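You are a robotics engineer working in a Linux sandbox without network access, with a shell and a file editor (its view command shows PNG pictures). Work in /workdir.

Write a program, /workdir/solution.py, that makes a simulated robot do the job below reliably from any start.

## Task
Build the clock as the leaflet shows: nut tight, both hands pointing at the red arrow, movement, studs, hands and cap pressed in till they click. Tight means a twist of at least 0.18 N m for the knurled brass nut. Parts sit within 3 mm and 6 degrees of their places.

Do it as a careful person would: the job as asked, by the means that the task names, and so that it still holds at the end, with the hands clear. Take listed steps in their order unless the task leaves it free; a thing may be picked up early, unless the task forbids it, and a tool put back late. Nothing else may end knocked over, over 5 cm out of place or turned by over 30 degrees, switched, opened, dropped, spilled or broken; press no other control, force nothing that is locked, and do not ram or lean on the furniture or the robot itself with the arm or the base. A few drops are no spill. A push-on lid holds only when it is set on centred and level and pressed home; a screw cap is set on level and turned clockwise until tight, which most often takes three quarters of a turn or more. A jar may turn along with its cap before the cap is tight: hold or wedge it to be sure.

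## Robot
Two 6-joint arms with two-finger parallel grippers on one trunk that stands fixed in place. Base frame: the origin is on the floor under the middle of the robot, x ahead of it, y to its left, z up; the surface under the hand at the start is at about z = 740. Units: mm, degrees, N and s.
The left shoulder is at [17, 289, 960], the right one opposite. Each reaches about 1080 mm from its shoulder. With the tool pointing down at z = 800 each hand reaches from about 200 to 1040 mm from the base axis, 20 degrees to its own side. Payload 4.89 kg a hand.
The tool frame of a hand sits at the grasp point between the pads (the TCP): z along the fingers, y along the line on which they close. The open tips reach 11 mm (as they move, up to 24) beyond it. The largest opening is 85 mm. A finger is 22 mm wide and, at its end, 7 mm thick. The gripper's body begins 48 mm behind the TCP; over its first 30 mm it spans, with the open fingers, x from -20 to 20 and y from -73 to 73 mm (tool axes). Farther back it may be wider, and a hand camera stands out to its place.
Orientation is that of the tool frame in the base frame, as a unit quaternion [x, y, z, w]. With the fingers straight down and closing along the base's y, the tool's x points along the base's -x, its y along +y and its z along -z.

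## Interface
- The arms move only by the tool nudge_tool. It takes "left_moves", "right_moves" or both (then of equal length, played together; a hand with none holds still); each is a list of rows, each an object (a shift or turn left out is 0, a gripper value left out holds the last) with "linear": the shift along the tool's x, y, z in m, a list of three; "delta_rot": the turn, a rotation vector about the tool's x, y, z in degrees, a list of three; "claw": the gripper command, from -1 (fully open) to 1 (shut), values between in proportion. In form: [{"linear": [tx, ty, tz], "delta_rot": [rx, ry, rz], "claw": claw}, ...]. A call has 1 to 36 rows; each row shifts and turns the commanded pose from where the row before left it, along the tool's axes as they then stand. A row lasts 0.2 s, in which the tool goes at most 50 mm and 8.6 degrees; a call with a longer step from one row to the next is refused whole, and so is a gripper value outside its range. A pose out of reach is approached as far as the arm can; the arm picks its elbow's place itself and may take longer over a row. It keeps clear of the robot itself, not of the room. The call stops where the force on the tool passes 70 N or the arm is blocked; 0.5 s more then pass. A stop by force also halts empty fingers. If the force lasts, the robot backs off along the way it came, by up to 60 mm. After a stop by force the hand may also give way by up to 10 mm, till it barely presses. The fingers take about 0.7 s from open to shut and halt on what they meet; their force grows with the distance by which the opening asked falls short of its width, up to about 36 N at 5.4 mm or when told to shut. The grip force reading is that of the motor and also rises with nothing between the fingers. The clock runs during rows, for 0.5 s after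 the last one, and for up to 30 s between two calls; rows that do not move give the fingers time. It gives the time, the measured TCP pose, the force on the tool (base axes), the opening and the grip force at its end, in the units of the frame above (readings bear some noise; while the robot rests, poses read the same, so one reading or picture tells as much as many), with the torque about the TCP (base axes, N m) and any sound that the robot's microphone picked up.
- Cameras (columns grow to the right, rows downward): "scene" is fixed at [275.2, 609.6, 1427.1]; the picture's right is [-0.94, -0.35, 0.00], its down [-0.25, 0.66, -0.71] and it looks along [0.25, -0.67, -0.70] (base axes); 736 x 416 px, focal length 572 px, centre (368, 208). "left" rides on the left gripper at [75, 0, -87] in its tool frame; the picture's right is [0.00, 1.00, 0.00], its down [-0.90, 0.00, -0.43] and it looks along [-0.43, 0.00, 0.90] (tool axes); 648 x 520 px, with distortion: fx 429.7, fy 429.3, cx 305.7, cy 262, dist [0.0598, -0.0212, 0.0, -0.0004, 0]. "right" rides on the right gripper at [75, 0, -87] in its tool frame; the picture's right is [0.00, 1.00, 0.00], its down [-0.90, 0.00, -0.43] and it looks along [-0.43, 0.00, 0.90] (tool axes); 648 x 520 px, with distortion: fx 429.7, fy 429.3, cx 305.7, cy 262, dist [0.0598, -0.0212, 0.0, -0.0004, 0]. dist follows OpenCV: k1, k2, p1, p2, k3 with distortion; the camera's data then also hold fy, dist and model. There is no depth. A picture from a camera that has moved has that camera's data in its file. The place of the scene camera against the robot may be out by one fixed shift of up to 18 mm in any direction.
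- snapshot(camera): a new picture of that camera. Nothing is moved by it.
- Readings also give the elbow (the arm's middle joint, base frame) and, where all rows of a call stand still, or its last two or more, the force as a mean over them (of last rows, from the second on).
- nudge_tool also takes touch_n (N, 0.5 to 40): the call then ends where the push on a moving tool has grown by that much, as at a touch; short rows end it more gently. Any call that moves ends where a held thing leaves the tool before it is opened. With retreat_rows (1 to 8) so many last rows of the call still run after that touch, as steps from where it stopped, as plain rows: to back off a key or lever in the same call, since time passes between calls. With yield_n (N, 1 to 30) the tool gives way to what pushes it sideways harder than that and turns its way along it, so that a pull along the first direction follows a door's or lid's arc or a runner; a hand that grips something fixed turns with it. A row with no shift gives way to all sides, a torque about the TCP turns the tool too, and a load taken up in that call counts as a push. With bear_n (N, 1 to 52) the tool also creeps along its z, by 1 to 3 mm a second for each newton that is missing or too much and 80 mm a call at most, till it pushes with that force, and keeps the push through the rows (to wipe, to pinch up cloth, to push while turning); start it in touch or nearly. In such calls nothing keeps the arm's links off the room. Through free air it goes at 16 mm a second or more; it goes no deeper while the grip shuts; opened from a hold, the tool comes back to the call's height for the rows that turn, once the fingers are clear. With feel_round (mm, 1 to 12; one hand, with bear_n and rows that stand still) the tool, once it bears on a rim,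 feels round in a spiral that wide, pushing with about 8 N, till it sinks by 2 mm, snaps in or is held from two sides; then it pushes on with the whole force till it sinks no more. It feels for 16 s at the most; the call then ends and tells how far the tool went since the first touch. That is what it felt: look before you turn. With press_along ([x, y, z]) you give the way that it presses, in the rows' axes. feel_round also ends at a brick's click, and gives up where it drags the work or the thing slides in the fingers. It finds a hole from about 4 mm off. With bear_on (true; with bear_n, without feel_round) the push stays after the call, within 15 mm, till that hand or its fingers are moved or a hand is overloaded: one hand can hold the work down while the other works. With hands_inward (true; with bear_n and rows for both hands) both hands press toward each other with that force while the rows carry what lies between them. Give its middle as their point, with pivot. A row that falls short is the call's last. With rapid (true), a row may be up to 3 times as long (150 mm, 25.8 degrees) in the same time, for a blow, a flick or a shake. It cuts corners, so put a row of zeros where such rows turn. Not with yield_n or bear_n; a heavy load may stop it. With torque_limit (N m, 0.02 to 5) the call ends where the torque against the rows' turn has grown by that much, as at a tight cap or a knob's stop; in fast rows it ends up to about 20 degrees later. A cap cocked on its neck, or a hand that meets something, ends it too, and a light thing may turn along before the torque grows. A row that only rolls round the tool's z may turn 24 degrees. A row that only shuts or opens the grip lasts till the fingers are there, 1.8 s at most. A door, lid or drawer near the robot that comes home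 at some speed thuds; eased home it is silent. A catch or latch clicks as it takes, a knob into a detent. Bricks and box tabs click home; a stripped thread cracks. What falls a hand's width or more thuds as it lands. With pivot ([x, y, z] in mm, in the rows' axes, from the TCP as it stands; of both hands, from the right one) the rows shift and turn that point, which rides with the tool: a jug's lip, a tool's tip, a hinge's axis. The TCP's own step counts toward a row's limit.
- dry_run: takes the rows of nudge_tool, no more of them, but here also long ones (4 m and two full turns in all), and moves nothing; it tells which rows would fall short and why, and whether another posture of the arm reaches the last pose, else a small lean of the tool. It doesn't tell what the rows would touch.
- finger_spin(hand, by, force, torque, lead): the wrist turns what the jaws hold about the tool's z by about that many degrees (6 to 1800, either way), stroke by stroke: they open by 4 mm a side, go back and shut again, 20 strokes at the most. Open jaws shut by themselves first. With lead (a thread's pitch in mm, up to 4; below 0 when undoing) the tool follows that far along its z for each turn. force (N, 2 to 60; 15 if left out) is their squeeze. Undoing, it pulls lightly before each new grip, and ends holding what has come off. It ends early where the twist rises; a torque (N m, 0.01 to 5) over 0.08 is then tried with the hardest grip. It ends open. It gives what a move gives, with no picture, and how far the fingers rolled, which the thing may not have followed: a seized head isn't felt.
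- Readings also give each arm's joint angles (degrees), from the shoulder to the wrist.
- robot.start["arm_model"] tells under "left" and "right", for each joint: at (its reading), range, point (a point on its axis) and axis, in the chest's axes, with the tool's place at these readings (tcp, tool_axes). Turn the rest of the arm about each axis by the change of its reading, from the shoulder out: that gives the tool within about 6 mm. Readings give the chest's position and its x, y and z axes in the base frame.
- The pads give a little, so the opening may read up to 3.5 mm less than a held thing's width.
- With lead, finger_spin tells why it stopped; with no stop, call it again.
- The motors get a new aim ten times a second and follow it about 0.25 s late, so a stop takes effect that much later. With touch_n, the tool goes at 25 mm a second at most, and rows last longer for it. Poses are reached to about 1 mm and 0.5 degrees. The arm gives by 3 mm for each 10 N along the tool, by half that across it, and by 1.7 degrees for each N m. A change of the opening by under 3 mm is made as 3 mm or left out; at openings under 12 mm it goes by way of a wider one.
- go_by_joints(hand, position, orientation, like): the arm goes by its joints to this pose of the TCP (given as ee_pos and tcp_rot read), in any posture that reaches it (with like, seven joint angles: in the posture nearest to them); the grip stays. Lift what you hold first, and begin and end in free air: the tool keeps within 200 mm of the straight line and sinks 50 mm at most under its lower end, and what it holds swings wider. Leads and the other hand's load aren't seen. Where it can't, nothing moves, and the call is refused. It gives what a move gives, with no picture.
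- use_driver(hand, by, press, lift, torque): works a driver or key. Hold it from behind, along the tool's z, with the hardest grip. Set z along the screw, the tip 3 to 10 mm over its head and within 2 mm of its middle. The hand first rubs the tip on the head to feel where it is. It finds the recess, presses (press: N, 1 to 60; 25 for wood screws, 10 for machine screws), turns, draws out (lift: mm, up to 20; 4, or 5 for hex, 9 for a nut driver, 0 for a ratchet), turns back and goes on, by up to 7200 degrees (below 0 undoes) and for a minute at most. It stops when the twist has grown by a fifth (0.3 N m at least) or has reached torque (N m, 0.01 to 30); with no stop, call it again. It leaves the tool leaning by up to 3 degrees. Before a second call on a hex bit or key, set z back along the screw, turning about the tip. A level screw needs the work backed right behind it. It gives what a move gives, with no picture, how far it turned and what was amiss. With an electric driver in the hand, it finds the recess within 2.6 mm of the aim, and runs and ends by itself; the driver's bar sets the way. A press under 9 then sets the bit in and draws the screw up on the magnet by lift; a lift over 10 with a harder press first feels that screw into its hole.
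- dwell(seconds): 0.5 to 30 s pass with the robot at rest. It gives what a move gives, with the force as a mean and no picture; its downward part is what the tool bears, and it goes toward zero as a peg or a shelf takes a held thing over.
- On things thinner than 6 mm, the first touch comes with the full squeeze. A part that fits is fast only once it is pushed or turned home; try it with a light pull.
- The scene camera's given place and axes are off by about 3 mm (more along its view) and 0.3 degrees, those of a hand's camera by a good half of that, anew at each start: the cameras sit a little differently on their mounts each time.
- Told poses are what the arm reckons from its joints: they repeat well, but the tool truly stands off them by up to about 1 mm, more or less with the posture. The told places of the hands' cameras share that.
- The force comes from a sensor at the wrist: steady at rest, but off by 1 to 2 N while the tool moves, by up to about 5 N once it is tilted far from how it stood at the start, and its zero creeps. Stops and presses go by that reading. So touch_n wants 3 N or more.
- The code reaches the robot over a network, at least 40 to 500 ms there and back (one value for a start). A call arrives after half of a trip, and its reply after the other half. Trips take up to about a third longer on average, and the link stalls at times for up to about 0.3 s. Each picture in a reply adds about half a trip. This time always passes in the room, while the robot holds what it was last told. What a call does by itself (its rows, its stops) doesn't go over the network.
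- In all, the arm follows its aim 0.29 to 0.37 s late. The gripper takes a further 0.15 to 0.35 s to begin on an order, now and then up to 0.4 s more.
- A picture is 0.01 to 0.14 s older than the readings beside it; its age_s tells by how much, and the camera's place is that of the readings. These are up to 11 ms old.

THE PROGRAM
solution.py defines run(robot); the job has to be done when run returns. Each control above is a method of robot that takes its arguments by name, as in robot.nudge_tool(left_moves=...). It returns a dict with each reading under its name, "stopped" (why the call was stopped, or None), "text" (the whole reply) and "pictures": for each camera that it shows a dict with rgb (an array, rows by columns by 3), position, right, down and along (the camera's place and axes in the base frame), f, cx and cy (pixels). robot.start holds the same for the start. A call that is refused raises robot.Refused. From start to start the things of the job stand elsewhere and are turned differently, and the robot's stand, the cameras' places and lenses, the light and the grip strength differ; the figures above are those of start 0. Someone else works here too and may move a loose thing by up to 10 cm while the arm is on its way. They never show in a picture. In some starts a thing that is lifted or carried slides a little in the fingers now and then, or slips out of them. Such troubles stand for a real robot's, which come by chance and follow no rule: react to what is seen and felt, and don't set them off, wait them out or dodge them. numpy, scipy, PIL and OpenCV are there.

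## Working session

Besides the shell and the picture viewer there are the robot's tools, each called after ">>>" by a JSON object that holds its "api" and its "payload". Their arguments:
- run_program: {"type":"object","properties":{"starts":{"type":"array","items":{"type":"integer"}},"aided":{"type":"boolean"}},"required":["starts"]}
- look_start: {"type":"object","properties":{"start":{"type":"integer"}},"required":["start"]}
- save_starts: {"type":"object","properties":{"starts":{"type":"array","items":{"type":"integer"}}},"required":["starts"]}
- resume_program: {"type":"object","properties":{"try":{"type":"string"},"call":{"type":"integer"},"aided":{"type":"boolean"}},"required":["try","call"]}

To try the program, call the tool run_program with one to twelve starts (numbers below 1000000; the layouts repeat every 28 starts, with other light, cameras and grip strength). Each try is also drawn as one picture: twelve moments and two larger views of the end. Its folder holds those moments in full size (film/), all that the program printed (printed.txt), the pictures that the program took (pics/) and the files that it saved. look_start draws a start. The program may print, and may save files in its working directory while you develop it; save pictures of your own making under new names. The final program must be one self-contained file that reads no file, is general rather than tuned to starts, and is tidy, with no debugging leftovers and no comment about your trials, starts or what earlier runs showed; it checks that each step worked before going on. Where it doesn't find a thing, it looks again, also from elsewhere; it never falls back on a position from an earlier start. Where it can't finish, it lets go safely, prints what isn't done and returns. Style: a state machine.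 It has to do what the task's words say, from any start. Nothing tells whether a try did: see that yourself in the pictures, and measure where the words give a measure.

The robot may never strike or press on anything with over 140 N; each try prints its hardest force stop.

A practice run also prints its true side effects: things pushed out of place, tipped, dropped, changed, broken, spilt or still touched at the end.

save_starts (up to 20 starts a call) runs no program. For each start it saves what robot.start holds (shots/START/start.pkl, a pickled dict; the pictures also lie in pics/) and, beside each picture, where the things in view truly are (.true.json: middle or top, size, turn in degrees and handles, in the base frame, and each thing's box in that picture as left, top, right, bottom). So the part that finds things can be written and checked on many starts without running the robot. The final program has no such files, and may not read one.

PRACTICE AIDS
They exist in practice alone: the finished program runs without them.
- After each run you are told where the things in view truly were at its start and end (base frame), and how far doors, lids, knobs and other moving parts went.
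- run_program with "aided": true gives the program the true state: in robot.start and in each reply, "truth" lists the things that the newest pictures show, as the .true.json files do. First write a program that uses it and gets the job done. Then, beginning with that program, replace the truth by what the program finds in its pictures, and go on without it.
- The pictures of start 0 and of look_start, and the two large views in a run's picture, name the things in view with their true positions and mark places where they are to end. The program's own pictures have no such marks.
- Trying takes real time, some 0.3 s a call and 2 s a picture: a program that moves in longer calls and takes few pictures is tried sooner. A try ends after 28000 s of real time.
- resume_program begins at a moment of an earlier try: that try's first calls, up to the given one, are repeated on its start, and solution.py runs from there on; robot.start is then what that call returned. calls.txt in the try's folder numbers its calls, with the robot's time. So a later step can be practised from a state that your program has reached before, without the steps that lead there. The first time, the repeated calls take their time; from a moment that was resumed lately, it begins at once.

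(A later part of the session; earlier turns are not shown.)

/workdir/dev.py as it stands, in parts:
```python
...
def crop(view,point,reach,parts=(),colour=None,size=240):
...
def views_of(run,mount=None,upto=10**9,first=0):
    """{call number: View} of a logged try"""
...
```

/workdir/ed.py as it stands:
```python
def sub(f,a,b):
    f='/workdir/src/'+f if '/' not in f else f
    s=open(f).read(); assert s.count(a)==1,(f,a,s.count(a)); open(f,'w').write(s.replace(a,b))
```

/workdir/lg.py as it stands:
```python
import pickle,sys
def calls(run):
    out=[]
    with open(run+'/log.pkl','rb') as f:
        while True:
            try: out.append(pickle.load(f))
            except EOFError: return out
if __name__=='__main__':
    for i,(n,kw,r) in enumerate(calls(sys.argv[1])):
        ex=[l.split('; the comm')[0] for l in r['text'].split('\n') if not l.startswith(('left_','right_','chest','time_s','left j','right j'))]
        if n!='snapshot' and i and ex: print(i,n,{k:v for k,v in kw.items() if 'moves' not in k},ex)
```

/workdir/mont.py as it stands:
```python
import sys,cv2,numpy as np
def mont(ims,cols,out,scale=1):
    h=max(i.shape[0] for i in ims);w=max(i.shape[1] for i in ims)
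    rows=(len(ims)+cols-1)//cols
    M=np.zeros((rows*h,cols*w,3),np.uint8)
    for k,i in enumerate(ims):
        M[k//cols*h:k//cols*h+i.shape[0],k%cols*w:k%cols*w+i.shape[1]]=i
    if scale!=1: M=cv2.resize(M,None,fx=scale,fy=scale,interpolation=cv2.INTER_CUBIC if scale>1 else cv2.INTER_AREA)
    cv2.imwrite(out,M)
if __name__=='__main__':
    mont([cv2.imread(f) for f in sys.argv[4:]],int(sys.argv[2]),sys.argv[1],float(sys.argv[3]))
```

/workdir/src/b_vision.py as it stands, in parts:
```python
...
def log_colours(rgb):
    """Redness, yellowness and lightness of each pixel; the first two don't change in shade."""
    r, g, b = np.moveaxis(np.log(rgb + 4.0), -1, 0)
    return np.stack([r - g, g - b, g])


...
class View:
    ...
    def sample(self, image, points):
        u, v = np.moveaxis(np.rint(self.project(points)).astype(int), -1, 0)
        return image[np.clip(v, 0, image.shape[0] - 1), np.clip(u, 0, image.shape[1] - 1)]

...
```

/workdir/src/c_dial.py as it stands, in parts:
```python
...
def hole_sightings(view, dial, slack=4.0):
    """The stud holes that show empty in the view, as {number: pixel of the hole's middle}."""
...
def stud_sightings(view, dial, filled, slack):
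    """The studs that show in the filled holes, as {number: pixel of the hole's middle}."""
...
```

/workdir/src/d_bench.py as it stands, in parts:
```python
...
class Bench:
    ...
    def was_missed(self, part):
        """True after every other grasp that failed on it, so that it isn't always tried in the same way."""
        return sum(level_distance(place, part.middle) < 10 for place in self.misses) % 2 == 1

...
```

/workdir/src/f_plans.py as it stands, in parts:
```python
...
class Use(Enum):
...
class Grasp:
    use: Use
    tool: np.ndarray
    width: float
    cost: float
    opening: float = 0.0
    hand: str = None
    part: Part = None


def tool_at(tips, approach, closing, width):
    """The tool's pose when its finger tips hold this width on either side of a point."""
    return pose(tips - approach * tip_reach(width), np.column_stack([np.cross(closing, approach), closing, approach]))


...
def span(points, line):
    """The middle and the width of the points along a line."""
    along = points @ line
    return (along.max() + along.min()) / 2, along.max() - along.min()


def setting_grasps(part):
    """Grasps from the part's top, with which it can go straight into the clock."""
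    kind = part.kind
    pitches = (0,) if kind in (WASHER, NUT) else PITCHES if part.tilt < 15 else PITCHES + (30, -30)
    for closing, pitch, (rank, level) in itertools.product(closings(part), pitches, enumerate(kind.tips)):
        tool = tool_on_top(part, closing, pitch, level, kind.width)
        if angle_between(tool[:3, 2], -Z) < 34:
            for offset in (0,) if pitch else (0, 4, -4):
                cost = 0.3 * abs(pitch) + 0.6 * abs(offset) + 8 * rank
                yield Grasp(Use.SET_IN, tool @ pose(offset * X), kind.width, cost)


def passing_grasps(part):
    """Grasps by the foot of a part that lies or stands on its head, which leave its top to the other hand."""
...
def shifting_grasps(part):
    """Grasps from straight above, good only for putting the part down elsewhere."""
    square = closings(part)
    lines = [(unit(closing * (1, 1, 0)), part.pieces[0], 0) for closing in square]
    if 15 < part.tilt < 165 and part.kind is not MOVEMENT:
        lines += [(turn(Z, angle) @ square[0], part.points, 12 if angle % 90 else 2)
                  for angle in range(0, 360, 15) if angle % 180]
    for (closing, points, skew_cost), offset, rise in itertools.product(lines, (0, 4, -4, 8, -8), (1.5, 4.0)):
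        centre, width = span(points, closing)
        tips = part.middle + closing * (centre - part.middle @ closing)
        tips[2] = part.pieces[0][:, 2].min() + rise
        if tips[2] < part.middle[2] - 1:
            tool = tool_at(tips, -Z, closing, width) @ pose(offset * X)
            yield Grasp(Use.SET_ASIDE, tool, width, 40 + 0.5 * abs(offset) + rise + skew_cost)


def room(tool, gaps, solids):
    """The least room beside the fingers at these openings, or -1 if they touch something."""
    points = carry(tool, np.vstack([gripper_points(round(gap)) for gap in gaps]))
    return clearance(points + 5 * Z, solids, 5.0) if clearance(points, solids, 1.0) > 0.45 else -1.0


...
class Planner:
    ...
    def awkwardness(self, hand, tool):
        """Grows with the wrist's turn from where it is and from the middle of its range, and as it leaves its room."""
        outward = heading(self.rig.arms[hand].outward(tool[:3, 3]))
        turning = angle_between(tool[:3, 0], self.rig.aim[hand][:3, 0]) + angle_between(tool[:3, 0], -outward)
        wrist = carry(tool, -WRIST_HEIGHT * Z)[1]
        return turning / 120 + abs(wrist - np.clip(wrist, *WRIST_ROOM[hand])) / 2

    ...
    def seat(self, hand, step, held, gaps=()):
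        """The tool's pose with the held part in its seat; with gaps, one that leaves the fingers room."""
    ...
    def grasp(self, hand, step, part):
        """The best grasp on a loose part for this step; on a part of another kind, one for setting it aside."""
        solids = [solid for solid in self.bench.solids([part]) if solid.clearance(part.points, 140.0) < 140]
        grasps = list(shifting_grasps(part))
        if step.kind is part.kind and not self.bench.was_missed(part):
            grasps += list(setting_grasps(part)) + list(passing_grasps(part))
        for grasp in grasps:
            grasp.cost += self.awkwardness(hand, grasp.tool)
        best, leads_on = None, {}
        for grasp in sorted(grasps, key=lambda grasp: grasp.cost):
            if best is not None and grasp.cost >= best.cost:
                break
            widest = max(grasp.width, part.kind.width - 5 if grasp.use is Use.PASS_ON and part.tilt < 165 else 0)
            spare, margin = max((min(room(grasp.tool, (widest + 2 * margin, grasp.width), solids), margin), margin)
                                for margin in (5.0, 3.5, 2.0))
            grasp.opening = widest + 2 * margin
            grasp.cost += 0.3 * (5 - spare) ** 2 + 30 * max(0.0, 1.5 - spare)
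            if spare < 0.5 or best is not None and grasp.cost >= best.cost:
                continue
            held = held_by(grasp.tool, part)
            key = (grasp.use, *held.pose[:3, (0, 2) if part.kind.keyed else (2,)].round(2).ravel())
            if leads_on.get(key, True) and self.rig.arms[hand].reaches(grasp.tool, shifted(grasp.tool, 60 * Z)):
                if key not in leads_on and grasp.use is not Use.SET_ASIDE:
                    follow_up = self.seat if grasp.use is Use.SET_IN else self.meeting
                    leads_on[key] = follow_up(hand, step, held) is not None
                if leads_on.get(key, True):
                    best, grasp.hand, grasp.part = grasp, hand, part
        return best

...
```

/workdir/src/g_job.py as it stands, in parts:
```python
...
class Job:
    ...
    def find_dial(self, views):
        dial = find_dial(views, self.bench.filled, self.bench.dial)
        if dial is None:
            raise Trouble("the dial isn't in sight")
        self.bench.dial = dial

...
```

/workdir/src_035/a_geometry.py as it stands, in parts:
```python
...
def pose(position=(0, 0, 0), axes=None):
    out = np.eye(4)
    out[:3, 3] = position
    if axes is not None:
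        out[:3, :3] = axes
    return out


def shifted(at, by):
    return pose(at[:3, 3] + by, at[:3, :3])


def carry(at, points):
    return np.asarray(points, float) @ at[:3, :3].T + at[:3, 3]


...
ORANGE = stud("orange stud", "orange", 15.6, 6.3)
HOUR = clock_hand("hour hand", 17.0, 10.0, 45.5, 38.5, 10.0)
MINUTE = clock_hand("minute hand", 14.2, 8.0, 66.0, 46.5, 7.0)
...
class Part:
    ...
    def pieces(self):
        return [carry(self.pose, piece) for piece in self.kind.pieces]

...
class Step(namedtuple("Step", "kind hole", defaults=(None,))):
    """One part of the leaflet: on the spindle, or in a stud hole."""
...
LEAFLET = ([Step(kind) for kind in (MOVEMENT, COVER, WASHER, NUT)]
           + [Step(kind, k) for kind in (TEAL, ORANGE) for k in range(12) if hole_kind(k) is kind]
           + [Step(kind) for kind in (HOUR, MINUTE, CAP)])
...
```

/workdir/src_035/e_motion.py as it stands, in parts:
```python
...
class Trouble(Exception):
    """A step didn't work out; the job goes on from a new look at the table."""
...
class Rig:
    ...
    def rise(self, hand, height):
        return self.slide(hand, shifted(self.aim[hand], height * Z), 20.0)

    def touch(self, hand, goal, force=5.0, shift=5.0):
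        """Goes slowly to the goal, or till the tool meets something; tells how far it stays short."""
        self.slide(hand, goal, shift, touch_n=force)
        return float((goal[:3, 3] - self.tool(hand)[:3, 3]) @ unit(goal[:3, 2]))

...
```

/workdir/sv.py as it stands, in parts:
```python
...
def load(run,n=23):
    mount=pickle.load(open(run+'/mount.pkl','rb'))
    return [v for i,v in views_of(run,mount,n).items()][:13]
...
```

```bash
cd /workdir; cat src/g_job.py src/z_dev.py; cat exp/drop.py exp/trace.py exp/few.py
```

```text
# ---------------------------------------------------------------- the job

PARK = {"left": pose((400.0, 560.0, 1020.0), tool_axes(0)), "right": pose((330.0, -420.0, 1100.0), tool_axes(0))}
LOOKOUTS = ((400.0, 240.0, -15.0), (560.0, 240.0, -12.0), (710.0, 370.0, -5.0), (690.0, 165.0, -5.0))   # x, y, lean
THREAD_PITCH, TIGHT, AIMED_TWIST = 1.5, 0.18, 0.27
PUSHES = (14.0, 21.0, 30.0)
EMPTY_GAP, WEAK_GRIP = 1.3, 36.0
CLEAR_RISE = 55.0
TRIES_PER_STEP = 20


class State(Enum):
    SURVEY = auto()
    CALIBRATE = auto()
    CHOOSE = auto()
    LOOK = auto()
    PICK = auto()
    HAND_OVER = auto()
    SET_ASIDE = auto()
    SET_IN = auto()
    TIGHTEN = auto()
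    CHECK = auto()
    PRESS = auto()
    INSPECT = auto()
    RECOVER = auto()
    FINISH = auto()
    DONE = auto()


class Job:
    """The state machine. Each state has a method of its name, which returns the next state."""

    def __init__(self, robot):
        self.rig, self.bench = Rig(robot), Bench()
        self.planner = Planner(self.rig, self.bench)
        self.uncalibrated = list(HANDS)
        self.surveys, self.tries = 0, dict.fromkeys(LEAFLET + [None], 0)
        self.views, self.grasp = [], None
        self.hand, self.held, self.held_gap = HANDS[0], None, 0.0
        self.unchecked, self.clicks_before = False, 0
        self.faults = []

    def run(self):
        state = State.SURVEY
        while state is not State.DONE:
            if state in (State.CHOOSE, State.RECOVER):
                self.tries[self.step] += 1
                state = state if self.tries[self.step] <= TRIES_PER_STEP else State.FINISH
            try:
                state = getattr(self, state.name.lower())()
            except Trouble as trouble:
                print(f"{self.step or 'inspection'}: {trouble}")
                state = State.DONE if state is State.FINISH else State.RECOVER

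    @property
    def step(self):
        return next((step for step in LEAFLET if step not in self.bench.done), None)

    @property
    def clicked(self):
        return self.rig.clicks > self.clicks_before

    # ------------------------------------------------------------ finding things

    def survey(self):
        """Both hands look over their halves of the table, from other places each time."""
        outward = (0.0, -35.0, 25.0)[self.surveys % 3]
        self.surveys += 1
        self.views = []
        self.park(self.hand, OTHER[self.hand])
        for x, y, lean in LOOKOUTS:
            axes = tool_axes(0, lean)
            self.rig.travel({hand: pose((x, SIDE[hand] * (y + outward), 1130.0) - axes @ CAMERA_PLACE, axes)
                             for hand in HANDS}, self.bench.solids(), gap=FULL_GAP)
            self.views += [self.rig.snapshot(hand) for hand in HANDS]
        self.go("right", pose((590.0, 0.0, 1040.0), tool_axes(0, -12)))
        self.views.append(self.rig.snapshot("right"))
        self.find_dial(self.views)
        if self.uncalibrated:
            return State.CALIBRATE
        self.bench.take_stock(self.views)
        return State.CHOOSE

    def calibrate(self):
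        """Measures how each hand's camera sits on its mount, from the dial's holes."""
        top = carry(self.bench.dial, DIAL_HEIGHT * Z)
        while self.uncalibrated:
            hand, views = self.uncalibrated[-1], []
            outward = self.rig.arms[hand].outward(top) / 2
            for yaw, lean, distance in ((-45, 0, 250), (0, 18, 230), (45, 0, 250)):
                axes = tool_axes(outward + yaw, lean)
                self.go(hand, pose(top - axes @ (distance * CAMERA_AXIS + CAMERA_PLACE), axes))
                views.append(self.rig.snapshot(hand))
            self.find_dial(views)
            fix = mount_error(self.bench.dial, views)
            if fix is None:
                raise Trouble(f"the {hand} camera doesn't show the dial's holes well")
            self.rig.mount[self.uncalibrated.pop()] = fix
            self.views += views
        for view in self.views:
            view.correct(self.rig.mount[view.hand])
        self.find_dial(self.views[-6:])
        self.bench.take_stock(self.views)
        return State.CHOOSE

    def choose(self):
        """Settles which hand goes for which part. One that isn't in sight may have fallen into its seat."""
        if self.step is None:
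            return State.INSPECT
        if not self.unchecked:
            self.grasp = self.planner.errand(self.step)
            if self.grasp is not None:
                self.hand = self.grasp.hand
                return State.LOOK
            if self.tries[self.step] <= 2:
                raise Trouble("none is in sight that can be grasped")
        return State.TIGHTEN if self.step.kind is NUT else State.PRESS

    def look(self):
        """Takes two close pictures of the part, and plans the grasp anew from them."""
        hand, part = self.hand, self.grasp.part
        self.views = []
        for slant in (42.0, 8.0):
            tool = self.planner.viewpoint(hand, part.middle, slant, 175.0, [part])
            if tool is not None:
                self.go(hand, tool, FULL_GAP)
                self.views.append(self.rig.snapshot(hand))
        found = self.bench.look_closer(part, self.views) if self.views else part
        if found is None:
            raise Trouble(f"the {part.kind.name} isn't where it was seen")
        self.bench.refresh(found, self.views)
        grasp = self.planner.grasp(hand, self.step, found)
        if grasp is None or grasp.cost > self.grasp.cost + 15 or self.bench.topmost(found) is not found:
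            return State.CHOOSE
        self.grasp = grasp
        return State.PICK

    # ------------------------------------------------------------ moving parts

    def pick(self):
        """Checks from just above that the part is still there, grasps it and lifts it."""
        hand, grasp, rig = self.hand, self.grasp, self.rig
        self.go(hand, shifted(grasp.tool, STAND_OFF * Z), grasp.opening)
        part = self.bench.adjust(grasp.part, self.views + [rig.snapshot(hand)])
        if part.misfit > GOOD_FIT + 0.1:
            raise Trouble(f"the {part.kind.name} has been moved")
        tool = part.pose @ inverse(grasp.part.pose) @ grasp.tool
        rig.slide(hand, shifted(tool, 30 * Z))
        self.bench.misses.append(part.middle)
        short = rig.touch(hand, tool)
        if short > 2.5:
            raise Trouble(f"the fingers met something {short:.0f} mm too early")
        if rig.readings["stopped"]:
            rig.rise(hand, 0.8)
        narrowest = EMPTY_GAP if grasp.use is Use.SET_ASIDE else grasp.width - 3.6
        if not narrowest < rig.grip(hand, 0.0) < grasp.width + 2.5:
            raise Trouble(f"the fingers closed to {rig.gap(hand):.0f} mm, not to {grasp.width:.0f} mm")
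        self.bench.misses.pop()
        self.bench.loose.remove(grasp.part)
        self.held, self.held_gap = held_by(rig.tool(hand), part), rig.gap(hand)
        rig.rise(hand, STAND_OFF)
        self.check_hold()
        return {Use.SET_IN: State.SET_IN, Use.PASS_ON: State.HAND_OVER, Use.SET_ASIDE: State.SET_ASIDE}[grasp.use]

    def hand_over(self):
        """The other hand takes the part by its top, so that it can set it in from above."""
        giver, taker, kind, rig = self.hand, OTHER[self.hand], self.held.kind, self.rig
        meeting = self.planner.meeting(giver, self.step, self.held)
        if meeting is None:
            return State.SET_ASIDE
        giving, taking = meeting
        planned = Part(kind, giving @ self.held.pose)
        self.go(giver, giving)
        rig.travel({taker: shifted(taking, 110 * planned.axis)}, self.bench.solids(), gap=kind.width + 16)
        rig.slide(taker, shifted(taking, STAND_OFF * planned.axis))
        self.check_hold()
        part = self.held_part_in(rig.snapshot(taker))
        short = rig.touch(taker, part.pose @ inverse(planned.pose) @ taking, 6.0)
        if short > 2.5 or not -3.6 < rig.grip(taker, 0.0) - kind.width < 2.5:
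            rig.grip(taker, kind.width + 16)
            rig.slide(taker, shifted(taking, 110 * planned.axis))
            raise Trouble("the other hand didn't get hold of it")
        rig.grip(giver, self.held_gap + 14)
        self.hand, self.held, self.held_gap = taker, held_by(rig.tool(taker), part), rig.gap(taker)
        rig.slide(taker, shifted(rig.aim[taker], 40 * planned.axis), 20.0)
        rig.follow({hand: straight(rig.aim[hand], rig.aim[hand] @ pose(-45 * Z)) for hand in HANDS})
        self.park(giver)
        self.check_hold()
        return State.SET_IN

    def set_aside(self):
        """Puts the held part down on a free spot, where it is easier to get at."""
        hand, rig = self.hand, self.rig
        tool = self.planner.free_spot(hand, self.held)
        self.go(hand, shifted(tool, 40 * Z))
        self.check_hold()
        rig.touch(hand, shifted(tool, -6 * Z), 4.0, 4.0)
        self.bench.loose.append(Part(self.held.kind, rig.tool(hand) @ self.held.pose))
        self.let_go()
        return State.CHOOSE

    def set_in(self):
        """Lowers the held part into its seat, and pushes it home if it is one that clicks."""
        hand, step, rig = self.hand, self.step, self.rig
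        kind, self.clicks_before = step.kind, rig.clicks
        for width in (2.0, 3.5, 5.0):
            seat = self.sight_seat()
            if seat is None:
                return State.SET_ASIDE
            above = shifted(seat, (step.entry + 8) * Z)
            rig.follow({hand: straight(rig.aim[hand], above, 20.0) + [above]})
            self.check_hold()
            proud = max(0.0, tip_reach(kind.width) - self.held.pose[2, 3]) if kind is WASHER else 0.0
            goal = shifted(seat, (BUSH_TOP - NUT.seat if kind is NUT else proud) * Z)
            rig.touch(hand, shifted(goal, -6 * Z), 7.0, 2.5)
            self.check_hold()
            if kind in (HOUR, MINUTE):
                self.aim_blade(self.held_part_in(rig.snapshot(hand)))
            if 2.5 < rig.height_over(hand, goal) < step.entry + 5:
                rig.feel_in(hand, PUSHES[1] if kind.clicks else 9.0, width)
            if kind.clicks and rig.height_over(hand, goal) < 4:
                self.push_home()
            if self.clicked or rig.height_over(hand, goal) < 3.5:
                self.unchecked = True
                self.let_go()
                return State.TIGHTEN if kind is NUT else State.CHECK
            rig.rise(hand, step.entry + 10)
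        raise Trouble("it doesn't go into its seat")

    def tighten(self):
        """Runs the nut down its thread stroke by stroke, and then turns it on while reading the twist."""
        rig = self.rig
        left = self.feel_top()
        if not -2 < left < BUSH_TOP - NUT.seat + 3:
            self.unchecked = False
            raise Trouble("it isn't on its thread")
        hand = self.hand
        rig.rise(hand, 3.0)
        for _ in range(16):
            ahead = self.take_nut(left)
            before, pushed = rig.tool(hand)[2, 3], rig.aim[hand] @ pose(1.5 * Z)
            stiff = rig.follow({hand: [pushed] * 2 + screwed(pushed, ahead, THREAD_PITCH * (left > 1))}, torque_limit=0.12)
            left -= before - rig.tool(hand)[2, 3]
            if stiff and left > 3.5:
                rig.follow({hand: screwed(rig.aim[hand], rig.arms[hand].roll_range(rig.angles(hand))[0])})
            elif stiff and self.twist_nut():
                self.let_go()
                return State.PRESS
        raise Trouble("it doesn't get tight")

    # ------------------------------------------------------------ checking

    def check(self):
        """A part is done if it has clicked, where it should, and shows in its seat. A loose blade is aimed again."""
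        step, view = self.step, self.rig.snapshot(self.hand)
        self.locate_dial(view)
        part = self.bench.in_seat(step, [view])
        if part is not None and (self.clicked or not step.kind.clicks):
            return self.accept()
        if part is not None and step.kind in (HOUR, MINUTE) and abs(self.bench.askew(part)) > 2.5:
            self.rig.touch(self.hand, shifted(self.rig.aim[self.hand], (2 - CLEAR_RISE) * Z))
            self.rig.grip(self.hand, 0.0)
            self.aim_blade(part)
            self.let_go()
        return State.PRESS

    def press(self):
        """Feels with the finger tips how high the part sits, and presses one that clicks home."""
        step, rig = self.step, self.rig
        high = self.feel_top()
        if step.kind.clicks and -2 < high < min(step.entry, 8.0) - 1:
            before = rig.tool(self.hand)
            self.clicks_before = rig.clicks
            self.push_home()
            high += rig.height_over(self.hand, before)
        rig.rise(self.hand, CLEAR_RISE)
        if not -2.5 < high < 1.5:
            self.unchecked = False
            raise Trouble(f"the finger tips find its seat {high:+.0f} mm off its height")
        return self.accept()

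    def inspect(self):
        """Looks at the finished clock from two sides; studs or a cap that are missing are set in again."""
        top, views = carry(self.bench.dial, DIAL_HEIGHT * Z), []
        hand = "left" if top[1] > 0 else "right"
        for yaw in (-40, 40):
            axes = tool_axes(self.rig.arms[hand].outward(top) / 2 + yaw)
            self.go(hand, pose(top - axes @ (280 * CAMERA_AXIS + CAMERA_PLACE), axes), FULL_GAP)
            views.append(self.rig.snapshot(hand))
        self.find_dial(views)
        for step in LEAFLET:
            if step.kind.pin or step.kind is CAP:
                if self.bench.in_seat(step, views) is None:
                    self.bench.done.remove(step)
                    self.unchecked = True
                    return State.CHOOSE
        for kind in (HOUR, MINUTE):
            askew = abs(self.bench.askew(self.bench.fit_seat(Step(kind), views)))
            if askew > 6:
                self.faults.append(f"the {kind.name} is {askew:.0f} degrees off the arrow")
        return State.FINISH

    def recover(self):
        """Gets the hands clear, puts down what is still held, and starts over from a new survey."""
        self.get_clear()
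        return State.SURVEY

    def finish(self):
        """Leaves the hands empty and clear of the clock, and tells what isn't done."""
        missing = [str(step) for step in LEAFLET if step not in self.bench.done] + self.faults
        print("Not done: " + ", ".join(missing) if missing else "The clock is built.")
        self.get_clear()
        self.park(*HANDS)
        return State.DONE

    # ------------------------------------------------------------ shared moves

    def park(self, *hands):
        for hand in hands:
            if row_count(self.rig.aim[hand], PARK[hand]) > 0.5:
                self.rig.travel({hand: PARK[hand]}, self.bench.solids())

    def go(self, hand, goal, gap=None):
        """Takes a hand to a pose through free air, once the other one is out of the way."""
        self.park(OTHER[hand])
        self.rig.travel({hand: goal}, self.bench.solids(), self.held.points if self.held else [0 * Z], gap)

    def get_clear(self):
        rig = self.rig
        self.held_gap = rig.gap(self.hand)
        if self.held_gap < EMPTY_GAP:
            self.held = None
        for hand in HANDS:
            rig.forget_aim(hand)
            if rig.aim[hand][2, 3] < TRAVEL_HEIGHT - 10:
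                if self.held is None and rig.squeeze(hand) > 3:
                    rig.grip(hand, rig.gap(hand) + 8)
                rig.rise(hand, min(60.0, TRAVEL_HEIGHT - rig.aim[hand][2, 3]))
        if self.held is not None:
            self.set_aside()

    def check_hold(self):
        if self.rig.gap(self.hand) < EMPTY_GAP:
            raise Trouble("it slipped out of the fingers")
        if abs(self.rig.gap(self.hand) - self.held_gap) > 1.5:
            raise Trouble("it has shifted in the fingers")

    def let_go(self):
        self.rig.grip(self.hand, max(self.rig.gap(self.hand), self.held.kind.width if self.held else 0) + 10)
        self.held = None
        self.rig.rise(self.hand, CLEAR_RISE)

    def accept(self):
        seat = self.step.seat(self.bench.dial)
        self.bench.loose = [part for part in self.bench.loose if np.linalg.norm(part.pose[:3, 3] - seat[:3, 3]) > 6]
        self.bench.done.append(self.step)
        self.unchecked = False
        return State.CHOOSE

    def find_dial(self, views):
        dial = find_dial(views, self.bench.filled, self.bench.dial)
        if dial is None:
            raise Trouble("the dial isn't in sight")
        self.bench.dial = dial

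    def locate_dial(self, view):
        """Corrects the dial's pose from a close view, and tells whether it shows there."""
        for slack in (3.0, 7.0):
            dial = refine_dial(self.bench.dial, [view], self.bench.filled, slack)
            if dial is not None:
                self.bench.dial = dial
                return True
        return False

    def held_part_in(self, view):
        """The held part where the view shows it, as it may have slid or turned in the fingers."""
        tool = self.rig.tool(self.hand)
        part = Part(self.held.kind, tool @ self.held.pose)
        fingers = [] if view.hand == self.hand else [carry(tool, piece) for piece in finger_pieces(self.rig.gap(self.hand))]
        return self.bench.fit_held(part, view, tool, fingers)

    def sight_seat(self):
        """From over the seat, measures the dial and the held part; gives the tool's pose for seating it."""
        hand, step, rig = self.hand, self.step, self.rig
        for height in (HOVER, HOVER + 15, HOVER + 60):
            planned = self.planner.seat(hand, step, self.held, (step.kind.width + 10,))
            if planned is None:
                return None
            aside = 45 * planned[:3, 1] * np.sign(-planned[0, 1] or 1) if step.kind in (NUT, MINUTE) else 0 * Z
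            self.go(hand, shifted(planned, (step.entry + height) * Z + aside))
            self.check_hold()
            view = rig.snapshot(hand)
            if self.locate_dial(view):
                self.held = Part(step.kind, inverse(view.tool) @ self.held_part_in(view).pose)
                seat = seating(step, self.bench.dial, self.held, planned)
                if row_count(planned, seat) < 3:
                    return seat
        raise Trouble("the dial isn't where it was")

    def push_home(self):
        """Pushes harder and harder, till the part clicks."""
        for force in PUSHES:
            if not self.clicked:
                self.rig.push(self.hand, force)

    def aim_blade(self, part):
        """Turns a clock hand that is held on the spindle till it points at the arrow."""
        hand, rig, askew = self.hand, self.rig, self.bench.askew(part)
        if abs(askew) > 1.5:
            rig.slide(hand, moved_by(rig.aim[hand], part.pose[:3, 3], np.r_[0, 0, 0, -askew * Z]))

    def feel_top(self):
        """How far over its proper height the finger tips meet the top of the step's part."""
        step, rig = self.step, self.rig
        self.hand, tool = self.planner.pressing(step, self.hand)
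        self.go(self.hand, shifted(tool, 50 * Z), step.kind.straddle)
        before = self.bench.dial
        self.locate_dial(rig.snapshot(self.hand))
        tool = self.bench.dial @ inverse(before) @ tool
        rig.slide(self.hand, shifted(tool, 25 * Z))
        return rig.touch(self.hand, shifted(tool, -4 * Z), 4.0) - 4

    def take_nut(self, left):
        """Winds the open hand back and grips the nut, which has so far left to go; gives the roll ahead."""
        hand, rig = self.hand, self.rig
        rig.grip(hand, NUT.width + 10)
        level = NUT.seat + max(left, 0.0) + 2.5 + tip_reach(NUT.width)
        start = pose(carry(self.bench.dial, level * Z), frame(-Z, rig.aim[hand][:3, 0]))
        back, ahead = rig.arms[hand].roll_range(rig.angles(hand))
        rig.follow({hand: straight(rig.aim[hand], start, 10.0) + screwed(start, back)})
        if abs(rig.grip(hand, 0.0) - NUT.width) > 3.6:
            raise Trouble("the fingers don't find the nut")
        return ahead - back

    def twist_nut(self):
        """Turns the seated nut on in small steps, bearing down so that the dial holds; tells whether it is tight."""
        hand, rig = self.hand, self.rig
        self.take_nut(0.0)
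        rig.slide(hand, rig.aim[hand] @ pose(2.5 * Z))
        zero = rig.twist(hand)
        slowly = [rig.aim[hand] @ pose(axes=turn(Z, angle)) for angle in range(2, 73, 2)]
        tight = bool(rig.follow({hand: slowly}, torque_limit=TIGHT + 0.02))
        for _ in range(10):
            rig.follow({hand: [rig.aim[hand] @ pose(axes=turn(Z, 4))] * 3})
            tight = tight or rig.twist(hand) - zero > TIGHT
            if rig.twist(hand) - zero > AIMED_TWIST:
                return True
        if rig.squeeze(hand) < WEAK_GRIP:
            # The pads slip on the knurl before that, and drag the nut farthest in one quick sweep.
            rig.follow({hand: screwed(rig.aim[hand], min(180.0, rig.arms[hand].roll_range(rig.angles(hand))[1]))})
        return tight


def run(robot):
    Job(robot).run()


# ---- development harness (not part of the final program)
import pickle as _pickle, time as _time
np.set_printoptions(precision=2, suppress=True, linewidth=220)
_RESUME = None


class _Recorder:
    def __init__(self, robot):
        self.robot, self.Refused, self.start, self.n = robot, robot.Refused, robot.start, 0
        self.file, self.old = open("log.pkl", "wb"), None
        if _RESUME:
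            self.old = open("/workdir/runs/%s/log.pkl" % _RESUME[0], "rb")
            self.start = self.replay("start")
        self.store("start", {}, self.start)

    def replay(self, name):
        was, _, reply = _pickle.load(self.old)
        assert was == name, "replay differs at call %d: %s, was %s" % (self.n + 1, name, was)
        reply["pictures"] = {c: dict(p, rgb=cv2.imdecode(p["rgb"], 1)) for c, p in reply["pictures"].items()}
        return reply

    def store(self, name, kw, reply):
        out = dict(reply)
        out["pictures"] = {c: dict(p, rgb=cv2.imencode(".png", p["rgb"])[1]) for c, p in reply.get("pictures", {}).items()}
        _pickle.dump((name, kw, out), self.file); self.file.flush()

    def __getattr__(self, name):
        def call(**kw):
            if _RESUME and self.n < _RESUME[1]:
                reply = self.replay(name)
            else:
                reply = getattr(self.robot, name)(**kw)
            self.n += 1
            self.store(name, kw, reply)
            return reply
        return call


_run = run


def run(robot):
    import traceback
    recorder, out, plain = _Recorder(robot), open("notes.txt", "w"), print
    def to_file(*a, **k):
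        plain(f"[{recorder.n}]", *a, file=out); out.flush()
    globals()["print"] = to_file
    globals()["_recorder"] = recorder
    t = _time.time()
    try:
        _run(recorder)
    except Exception:
        to_file(traceback.format_exc())
        plain("CRASH", traceback.format_exc()[-200:])
    plain("real time %.0f s, cpu %.0f s" % (_time.time() - t, _time.process_time()))

# ---- practice only: lets go of each part once on its way, and leaves the studs out
import random as _random
_DROP = {MOVEMENT, COVER, WASHER, NUT, HOUR, MINUTE, CAP}
_armed = [None]
Job.step = property(lambda self: next((s for s in LEAFLET if s not in self.bench.done and not s.kind.pin), None))
_set_in, _call = Job.set_in, Rig.call
def _dset_in(self):
    if self.step.kind in _DROP:
        _DROP.discard(self.step.kind); _armed[0] = self.hand
    return _set_in(self)
def _dcall(self, control, **a):
    h = _armed[0]
    if h and control == 'nudge_tool' and h + '_moves' in a:
        rows = a[h + '_moves']; _armed[0] = None
        rnd = _random.Random(int(self.tool(h)[0, 3] * 10))
        k = rnd.randrange(max(1, len(rows) - 1))
        print('   DROP at row', k, 'of', len(rows))
        rows[k]['claw'] = claw_for(min(85, self.gap(h) + 14))
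        rows += [{}] * max(0, min(36, k + 6) - len(rows)); rows[:] = [dict(r) for r in rows]
        rows[min(k + 4, len(rows) - 1)]['claw'] = 1.0
        r = _call(self, control, **a)
        _call(self, control, **{h + '_moves': [{'claw': 1.0}]})
        return r
    return _call(self, control, **a)
Job.set_in, Rig.call = _dset_in, _dcall
def _inspect(self):
    top = carry(self.bench.dial, DIAL_HEIGHT * Z); hand = "left" if top[1] > 0 else "right"
    for yaw in (-40, 40):
        axes = tool_axes(self.rig.arms[hand].outward(top) / 2 + yaw)
        self.go(hand, pose(top - axes @ (280 * CAMERA_AXIS + CAMERA_PLACE), axes), FULL_GAP); v = self.rig.snapshot(hand)
    for k in (HOUR, MINUTE, CAP): self.bench.fit_seat(Step(k), [v])
    return State.FINISH
Job.inspect = _inspect


def _trace():
    def short(x):
        if isinstance(x, Part): return '%s(%s t%.0f b%.0f m%.2f)' % (x.kind.name[:4], x.pose[:3, 3].round(1), x.tilt, bearing(x.pose[:3, 0] if x.kind.keyed and x.tilt < 20 else x.axis), x.misfit)
        if isinstance(x, Grasp): return 'G(%s %s c%.0f open%.0f lean%.0f %s)' % (x.hand, x.use.name, x.cost, x.opening, angle_between(x.tool[:3, 2], -Z), short(x.part))
        if isinstance(x, float): return '%.2f' % x
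        if isinstance(x, np.ndarray) and x.shape == (4, 4): return '%s b%.1f' % (x[:3, 3].round(1), bearing(x[:3, 0]))
        return str(x)[:100]
    def wrap(cls, name, show):
        f = getattr(cls, name)
        def g(self, *a, **k):
            t = _time.process_time()
            r = f(self, *a, **k)
            s = show(self, r, a, k)
            if s: print('   ' + name, s, *(['cpu%.0f' % (_time.process_time() - t)] if _time.process_time() - t > 3 else []))
            return r
        setattr(cls, name, g)
    def state(name):
        f = getattr(Job, name)
        def g(self):
            if name != 'choose': print(name.upper(), self.step, 't%.0f' % self.rig.readings['time_s'])
            _pickle.dump(self.rig.mount, open('mount.pkl', 'wb'))
            return f(self)
        setattr(Job, name, g)
    for s in State:
        if s is not State.DONE: state(s.name.lower())
    def true(view, p):
        tr = [x for x in getattr(view, 'truth', None) or [] if np.linalg.norm(np.array(x['centre']) - (p.points.min(0) + p.points.max(0)) / 2) < 14 and p.kind.name.split()[0] in x['name']]
        return ' err%s y%.0f t%.0f' % (((p.points.min(0) + p.points.max(0)) / 2 - tr[0]['centre']).round(1), tr[0]['yaw'], tr[0]['tilt']) if tr else ''
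    snap = Rig.snapshot
    def snapshot(self, hand):
        v = snap(self, hand); v.truth = self.readings.get('truth'); return v
    Rig.snapshot = snapshot
    wrap(Planner, 'errand', lambda s, r, a, k: short(r))
    wrap(Bench, 'take_stock', lambda s, r, a, k: 'dial ' + short(s.dial) + ' racks %d rest %s n=%d ' % (len(s.racks), s.rest is not None, len(s.loose)) + ' '.join('%s(%.0f,%.0f,%.0f t%.0f m%.2f)' % (p.kind.name[:3], *p.middle - TABLE * Z, p.tilt, p.misfit) for p in s.loose))
    wrap(Bench, 'look_closer', lambda s, r, a, k: short(r) + (true(a[1][-1], r) if r else ''))
    wrap(Bench, 'fit_held', lambda s, r, a, k: 'moved %s turn %.1f m%.2f' % ((a[2][:3, :3].T @ (r.pose[:3, 3] - a[0].pose[:3, 3])).round(1), np.linalg.norm(turn_vector(r.pose[:3, :3] @ a[0].pose[:3, :3].T)), r.misfit) + true(a[1], r))
    wrap(Bench, 'fit_seat', lambda s, r, a, k: '%s m%.2f d%.1f turn %.1f' % (a[0], r.misfit, level_distance(r.pose[:3, 3], a[0].seat(s.dial)[:3, 3]), wrapped(bearing(r.pose[:3, 0]) - bearing(s.dial[:3, 0]))))
    wrap(Job, 'locate_dial', lambda s, r, a, k: '%s %s' % (r, short(s.bench.dial)))
    wrap(Job, 'twist_nut', lambda s, r, a, k: '%s %.2f' % (r, s.rig.twist(s.hand)))
    wrap(Job, 'take_nut', lambda s, r, a, k: 'left %.1f ahead %.0f z %.1f' % (a[0], r, s.rig.tool(s.hand)[2, 3]))
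    wrap(Job, 'feel_top', lambda s, r, a, k: short(r))
    wrap(Rig, 'touch', lambda s, r, a, k: '%.0fN %.1f %s%s' % (a[2] if len(a) > 2 else 5, r, 'stop' if s.readings['stopped'] else '', ''.join(' ' + l for l in s.readings['text'].split('\n') if l.startswith('heard'))))
    wrap(Rig, 'grip', lambda s, r, a, k: '%s %.1f %.0fN' % (a[0], r, s.readings[a[0] + '_grasp_force']) if a[1] == 0 else '')
    wrap(Rig, 'feel_in', lambda s, r, a, k: ' | '.join(l.split('; the comm')[0].split(': ', 1)[-1][:60] for l in s.readings['text'].split('\n') if l.startswith(('the ', 'heard', 'stopped'))) + ' z%.1f' % s.tool(a[0])[2, 3])
    pick = Job.pick
    def p(self):
        print('    ' + short(self.grasp)); return pick(self)
    Job.pick = p
    adj = Bench.adjust
    def adjust(self, part, views):
        r = adj(self, part, views)
        if len(views) == 3: print('   adjust', (r.pose[:3, 3] - part.pose[:3, 3]).round(1), 'm%.2f' % r.misfit)
        return r
    Bench.adjust = adjust


_trace()
TRIES_PER_STEP = 10
```

```bash
cd /workdir; cat ed.py rp.py st.py dev.py tr.sh; ls runs | tail -20; du -sh runs; df -h /workdir | tail -1
```

```text
def sub(f,a,b):
    f='/workdir/src/'+f if '/' not in f else f
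    s=open(f).read(); assert s.count(a)==1,(f,a,s.count(a)); open(f,'w').write(s.replace(a,b))
# rp.py run: replays a log offline through the present solution.py (dev build); notes go to /tmp/rp_RUN/notes.txt
import sys,os
run=sys.argv[1]; os.makedirs('/tmp/rp_'+run,exist_ok=True); src=open('/workdir/solution.py').read(); os.chdir('/tmp/rp_'+run)
src=src.replace('_RESUME = None','_RESUME = (%r, %s)'%(run,sys.argv[2] if len(sys.argv)>2 else 100000))
g={'__name__':'sol'}; import types; m=types.ModuleType('sol'); sys.modules['sol']=m; exec(compile(src,'solution.py','exec'),m.__dict__)
class R:
    class Refused(Exception): pass
    start=None
m.run(R()); os.remove('log.pkl')
import resource; print('peak MB',resource.getrusage(resource.RUSAGE_SELF).ru_maxrss/1024)
from dev import *
def survey(run,end):
    "views of the survey that ends at call end, a bench with the dial"
    V=views_of('runs/'+run,pickle.load(open(f'runs/{run}/mount.pkl','rb')),end,end-16)
    vs=[v for i,v in V.items() if i>end-16][-9:]
    return vs
def bench_for(vs,done):
    b=Bench(); b.dial=find_dial(vs,[],None); b.done=[Step(k) for k in (MOVEMENT,COVER,WASHER,NUT,HOUR,MINUTE)[:done]]
    return b
def sh(x): return '%s(%s t%.0f b%.0f m%.2f)'%(x.kind.name[:4],((x.points.min(0)+x.points.max(0))/2).round(0),x.tilt,bearing(x.pose[:3,0] if x.kind.keyed and x.tilt<20 else x.axis),x.misfit)
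def masks(vs,c,colour,out='v/m.png',reach=60):
    vs=sorted((v for v in vs if v.sees(np.array(c))),key=lambda v:np.linalg.norm(v.position-c))[:3]
    return [crop(v,np.array(c,float),reach,colour=colour,size=260) for v in vs]
import glob,json,pickle,time,sys
for f in sorted(glob.glob('/workdir/src/[a-y]*.py')): exec(compile(open(f).read(),f,'exec'))
from mont import mont
np.set_printoptions(precision=2,suppress=True,linewidth=200)
def loadview(f,hand,wood=None):
    d=json.load(open(f+'.json')); d['rgb']=cv2.imread(f+'.png')[:,:,::-1].copy()
    return View(d,hand,pose(d['tcp'],Rotation.from_quat(d['rot']).as_matrix()),d['gap'],wood)
def survey_views(run):
    vs=[]
    for h in HANDS:
        first=loadview(f'{run}/{h[0].upper()}0',h)
        vs+=[first]+[loadview(f'{run}/{h[0].upper()}{k}',h,first.wood) for k in (1,2)]
    return vs
def truth(s): return json.load(open(f'/workdir/shots/{s%28}/pics/000_scene.true.json'))['things']
def crop(view,point,reach,parts=(),colour=None,size=240):
    c=view.project(point);half=reach/view.pixel_size(point);k=size/2/half
    M=np.array([[k,0,size/2-k*c[0]],[0,k,size/2-k*c[1]]])
    im=np.uint8(np.clip(cv2.warpAffine(view.rgb,M,(size,size),flags=cv2.INTER_CUBIC),0,255))[:,:,::-1].copy()
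    if colour:
        m=np.uint8(cv2.warpAffine(view.score(colour),M,(size,size),borderValue=-1)>0)
        cv2.drawContours(im,cv2.findContours(m,cv2.RETR_LIST,cv2.CHAIN_APPROX_NONE)[0],-1,(255,255,255),1)
    for p in parts:
        pts=outline(view,[carry(p.pose,q) for q in p.kind.pieces],4/k)
        for q,ok in zip(view.project(pts),view.sees(pts)): cv2.circle(im,tuple(int(round(x)) for x in M@np.r_[q,1]),1,(255,0,0) if ok else (0,255,255),-1)
    return im
from lg import calls
def views_of(run,mount=None,upto=10**9,first=0):
    """{call number: View} of a logged try"""
    out={};wood={};rd={}
    for i,(n,kw,r) in enumerate(calls(run)):
        rd.update(r)
        if i>upto: break
        if n=='snapshot' and kw['camera'] in HANDS and (i>=first or kw['camera'] not in wood):
            h=kw['camera'];p=dict(r['pictures'][h]);p['rgb']=cv2.imdecode(p['rgb'],1)
            v=View(p,h,pose(rd[h+'_ee_pos'],Rotation.from_quat(rd[h+'_tcp_rot']).as_matrix()),rd[h+'_finger_gap'],wood.get(h));wood[h]=v.wood
            if mount: v.correct(np.array(mount[h]))
            v.truth=r.get('truth');out[i]=v
    return out
#!/bin/bash
# tr.sh run...: troubles and the unusual
for r in "$@"; do [ -f runs/$r/notes.txt ] || continue; echo "== $r $(grep twist_nut runs/$r/notes.txt | awk '{printf "%s %s ", $3,$4}') aside:$(grep -c '\] SET_ASIDE' runs/$r/notes.txt) feel:$(grep -c feel_in runs/$r/notes.txt) $(grep 'fit_seat.*hand' runs/$r/notes.txt | tail -2 | awk '{printf "%s ", $8}') $(grep '\] PRESS' runs/$r/notes.txt | grep -v nut | cut -c1-26 | tr '\n' ';') $(grep -c 'crack\|thud' runs/$r/notes.txt)"; grep -v "^\[[0-9]*\]    \|^\[[0-9]*\] [A-Z_]* " runs/$r/notes.txt | sed 's/ stud at//g; s/ o.clock//g' | cut -c1-130; done
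033_start77
033_start79
033_start83
034_start83
035_start118
035_start122
035_start124
035_start126
035_start129
035_start132
035_start133
035_start135
036_start0
036_start1
036_start11
036_start13
036_start2
036_start4
036_start7
036_start9
7.7G	runs
/dev/vda        252G  9.2G   72G  12% /
```

```bash
cd /workdir; cat > t.py <<'EOF'
from ed import sub
sub('f_plans.py','''    cost: float
    opening: float = 0.0
''','''    cost: float
    thin: bool = False      # the finger tips have to go right down to what the part lies on
    opening: float = 0.0
''')
sub('f_plans.py','''                yield Grasp(Use.SET_IN, tool @ pose(offset * X), kind.width, cost)
''','''                yield Grasp(Use.SET_IN, tool @ pose(offset * X), kind.width, cost, kind.top - level < 3.5)
''')
sub('f_plans.py','''            yield Grasp(Use.SET_ASIDE, tool, width, 40 + 0.5 * abs(offset) + rise + skew_cost)
''','''            yield Grasp(Use.SET_ASIDE, tool, width, 40 + 0.5 * abs(offset) + rise + skew_cost)
    if part.kind in (HOUR, MINUTE):
        _, length = span(part.kind.pieces[1], X)
        for (closing, *_), along in itertools.product(lines[:2], np.arange(22, length, 7)):
            _, width = span(part.pieces[1], closing)
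            tool = tool_at(carry(part.pose, (along, 0, 1.0)), -Z, closing, width)
            yield Grasp(Use.SET_ASIDE, tool, width, 40 + along / 3, True)
''')
sub('f_plans.py','''        if step.kind is part.kind and not self.bench.was_missed(part):
            grasps += list(setting_grasps(part)) + list(passing_grasps(part))
        for grasp in grasps:
            grasp.cost += self.awkwardness(hand, grasp.tool)
''','''        if step.kind is part.kind:
            grasps += list(setting_grasps(part)) + list(passing_grasps(part))
        missed = self.bench.was_missed(part)
        for grasp in grasps:
            grasp.cost += self.awkwardness(hand, grasp.tool) + 60 * (missed and grasp.use is not Use.SET_ASIDE)
''')
sub('g_job.py','''        short = rig.touch(hand, tool)
        if short > 2.5:
            raise Trouble(f"the fingers met something {short:.0f} mm too early")
        if rig.readings["stopped"]:
            rig.rise(hand, 0.8)
''','''        if grasp.thin:
            short = rig.touch(hand, shifted(tool, -4 * Z), 3.5, 2.5) - 4
        else:
            short = rig.touch(hand, tool)
        if short > 2.5:
            raise Trouble(f"the fingers met something {short:.0f} mm too early")
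        if rig.readings["stopped"] and not grasp.thin:
            rig.rise(hand, 0.8)
''')
EOF
python3 t.py
cat > t2.py <<'EOF'
# how many holes/studs does find_dial get in the logged surveys, calibrations and inspections?
from dev import *
import re,sys
orig=refine_dial
for run in sys.argv[1:]:
    notes=open(f'runs/{run}/notes.txt').read().split('\n')
    marks=[(int(m[1]),m[2],l) for l in notes for m in [re.match(r'\[(\d+)\] ([A-Z_]+) ',l)] if m]
    mount=pickle.load(open(f'runs/{run}/mount.pkl','rb'))
    out=[]
    for (a,st,l),(b,_,_) in zip(marks,marks[1:]):
        if st not in('SURVEY','CALIBRATE','INSPECT'): continue
        step=l.split(st)[1].rsplit(' t',1)[0].strip()
        names=[str(s) for s in LEAFLET]+['None']
        filled=[s.hole for s in LEAFLET[:names.index(step)] if s.hole is not None]
        first=a==0 or st=='CALIBRATE'
        V=views_of('runs/'+run,None if first else mount,b,a); vs=[v for i,v in V.items() if i>a]
        for grp in ([vs[:3],vs[3:]] if st=='CALIBRATE' else [vs]):
            d=find_dial(grp,filled,None)
            n=len({k for v in grp for k in list(hole_sightings(v,d,8.0))+list(stud_sightings(v,d,filled,8.0))}) if d is not None else 'NONE'
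            out.append(f'{st[0]}{len(filled)}:{n}')
    print(run,*out,flush=True)
EOF
(python3 t2.py 035_start118 035_start122 035_start124 035_start126 > /tmp/a.txt &  python3 t2.py 035_start129 035_start132 035_start133 035_start135 > /tmp/b.txt; wait); cat /tmp/a.txt /tmp/b.txt
```

```text
035_start118 S0:12 C0:12 C0:12 I12:12
035_start122 S0:12 C0:12 C0:12 S4:11 S11:12 I12:12
035_start124 S0:12 C0:12 C0:12 S7:12 I12:12
035_start126 S0:12 C0:12 C0:12 S8:12 I12:12
035_start129 S0:12 C0:12 C0:12 S0:12 I12:NONE I12:7
035_start132 S0:12 C0:12 C0:12 S0:12 I12:12
035_start133 S0:12 C0:12 C0:12 S0:12 I12:12
035_start135 S0:12 C0:12 C0:12 I12:12
```

```bash
cd /workdir; grep -n -A22 '\] INSPECT' runs/035_start129/notes.txt | cut -c1-150 | head -70
```

```text
400:[564] INSPECT None t1150
401-[568]    fit_seat teal stud at 12 o'clock m0.15 d0.2 turn 0.0
402-[568]    fit_seat teal stud at 3 o'clock m0.14 d0.2 turn 0.0
403-[568]    fit_seat teal stud at 6 o'clock m0.21 d0.8 turn 0.0
404-[568]    fit_seat teal stud at 9 o'clock m0.20 d0.7 turn 0.0
405-[568]    fit_seat orange stud at 1 o'clock m0.37 d0.2 turn 0.0
406-[568]    fit_seat orange stud at 2 o'clock m0.24 d0.2 turn 0.0
407-[568]    fit_seat orange stud at 4 o'clock m0.44 d0.2 turn 0.0
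408-[568]    fit_seat orange stud at 5 o'clock m0.51 d0.5 turn 0.0
409-[568] PRESS orange stud at 5 o'clock t1156
410-[570]    locate_dial True [766.2 -35.  739.1] b-87.7
411-[572]    touch 4N 4.7 stop
412-[572]    feel_top 0.69
413-[573]    touch 14N 15.1 stop
414-[574]    touch 21N 19.6 stop
415-[575]    touch 30N 25.5 stop
416:[576] INSPECT None t1174
417-[580]    fit_seat teal stud at 12 o'clock m0.15 d0.2 turn 0.0
418-[580]    fit_seat teal stud at 3 o'clock m0.15 d0.2 turn 0.0
419-[580]    fit_seat teal stud at 6 o'clock m0.20 d0.9 turn 0.0
420-[580]    fit_seat teal stud at 9 o'clock m0.16 d0.8 turn 0.0
421-[580]    fit_seat orange stud at 1 o'clock m0.12 d0.2 turn 0.0
422-[580]    fit_seat orange stud at 2 o'clock m0.14 d0.2 turn 0.0
423-[580]    fit_seat orange stud at 4 o'clock m0.37 d0.1 turn 0.0
424-[580]    fit_seat orange stud at 5 o'clock m0.49 d0.4 turn 0.0
425-[580]    fit_seat orange stud at 7 o'clock m0.47 d0.4 turn 0.0
426-[580]    fit_seat orange stud at 8 o'clock m0.45 d0.3 turn 0.0
427-[580]    fit_seat orange stud at 10 o'clock m0.35 d0.4 turn 0.0
428-[580]    fit_seat orange stud at 11 o'clock m0.34 d0.2 turn 0.0
429-[580]    fit_seat cap m0.09 d0.4 turn 0.0
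430-[580]    fit_seat hour hand m0.33 d1.2 turn -1.5
431-[580]    fit_seat minute hand m0.31 d0.1 turn -1.1
432-[580] FINISH None t1181
433-[580] The clock is built.
```

```bash
cd /workdir; cat > t.py <<'EOF'
from dev import *
run='035_start129'
mount=pickle.load(open(f'runs/{run}/mount.pkl','rb'))
V=views_of('runs/'+run,mount,580,560); vs=[v for i,v in V.items() if i>576]
d=find_dial(vs,list(range(12)),None)
ims=[]
for v in vs:
    ims.append(crop(v,carry(d,16*Z),110,colour='orange',size=520))
cv2.imwrite('v/m.png',np.hstack(ims))
for v in vs:
    print(v.wood)
    for k in (1,2,4,5,7,8,10,11):
        p=Step(ORANGE,k).seat(d)[:3,3]
        lc=log_colours(v.rgb)-v.wood[:,None,None]
        print(k,[v.sample(c,(p+12*Z)[None])[0].round(2) for c in lc], v.sample(v.rgb,(p+12*Z)[None])[0].round())
EOF
python3 t.py
```

```text
[0.15 0.29 5.37]
1 [np.float32(0.26), np.float32(0.16), np.float32(-0.23)] [254. 167. 105.]
2 [np.float32(0.27), np.float32(0.16), np.float32(-0.23)] [255. 166. 105.]
4 [np.float32(0.19), np.float32(0.1), np.float32(-0.15)] [255. 181. 121.]
5 [np.float32(0.15), np.float32(0.08), np.float32(-0.12)] [254. 187. 128.]
7 [np.float32(0.17), np.float32(0.1), np.float32(-0.13)] [254. 184. 123.]
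8 [np.float32(0.2), np.float32(0.13), np.float32(-0.17)] [253. 177. 115.]
10 [np.float32(0.25), np.float32(0.15), np.float32(-0.21)] [254. 170. 109.]
11 [np.float32(0.26), np.float32(0.16), np.float32(-0.23)] [254. 167. 106.]
[0.15 0.29 5.37]
1 [np.float32(0.27), np.float32(0.09), np.float32(-0.23)] [255. 166. 113.]
2 [np.float32(0.32), np.float32(0.12), np.float32(-0.29)] [255. 157. 104.]
4 [np.float32(0.26), np.float32(0.11), np.float32(-0.22)] [254. 168. 111.]
5 [np.float32(0.24), np.float32(0.1), np.float32(-0.21)] [254. 170. 114.]
7 [np.float32(0.22), np.float32(0.08), np.float32(-0.19)] [254. 173. 119.]
8 [np.float32(0.23), np.float32(0.11), np.float32(-0.2)] [254. 171. 114.]
10 [np.float32(0.24), np.float32(0.1), np.float32(-0.21)] [255. 171. 115.]
11 [np.float32(0.24), np.float32(0.07), np.float32(-0.2)] [255. 171. 118.]
```

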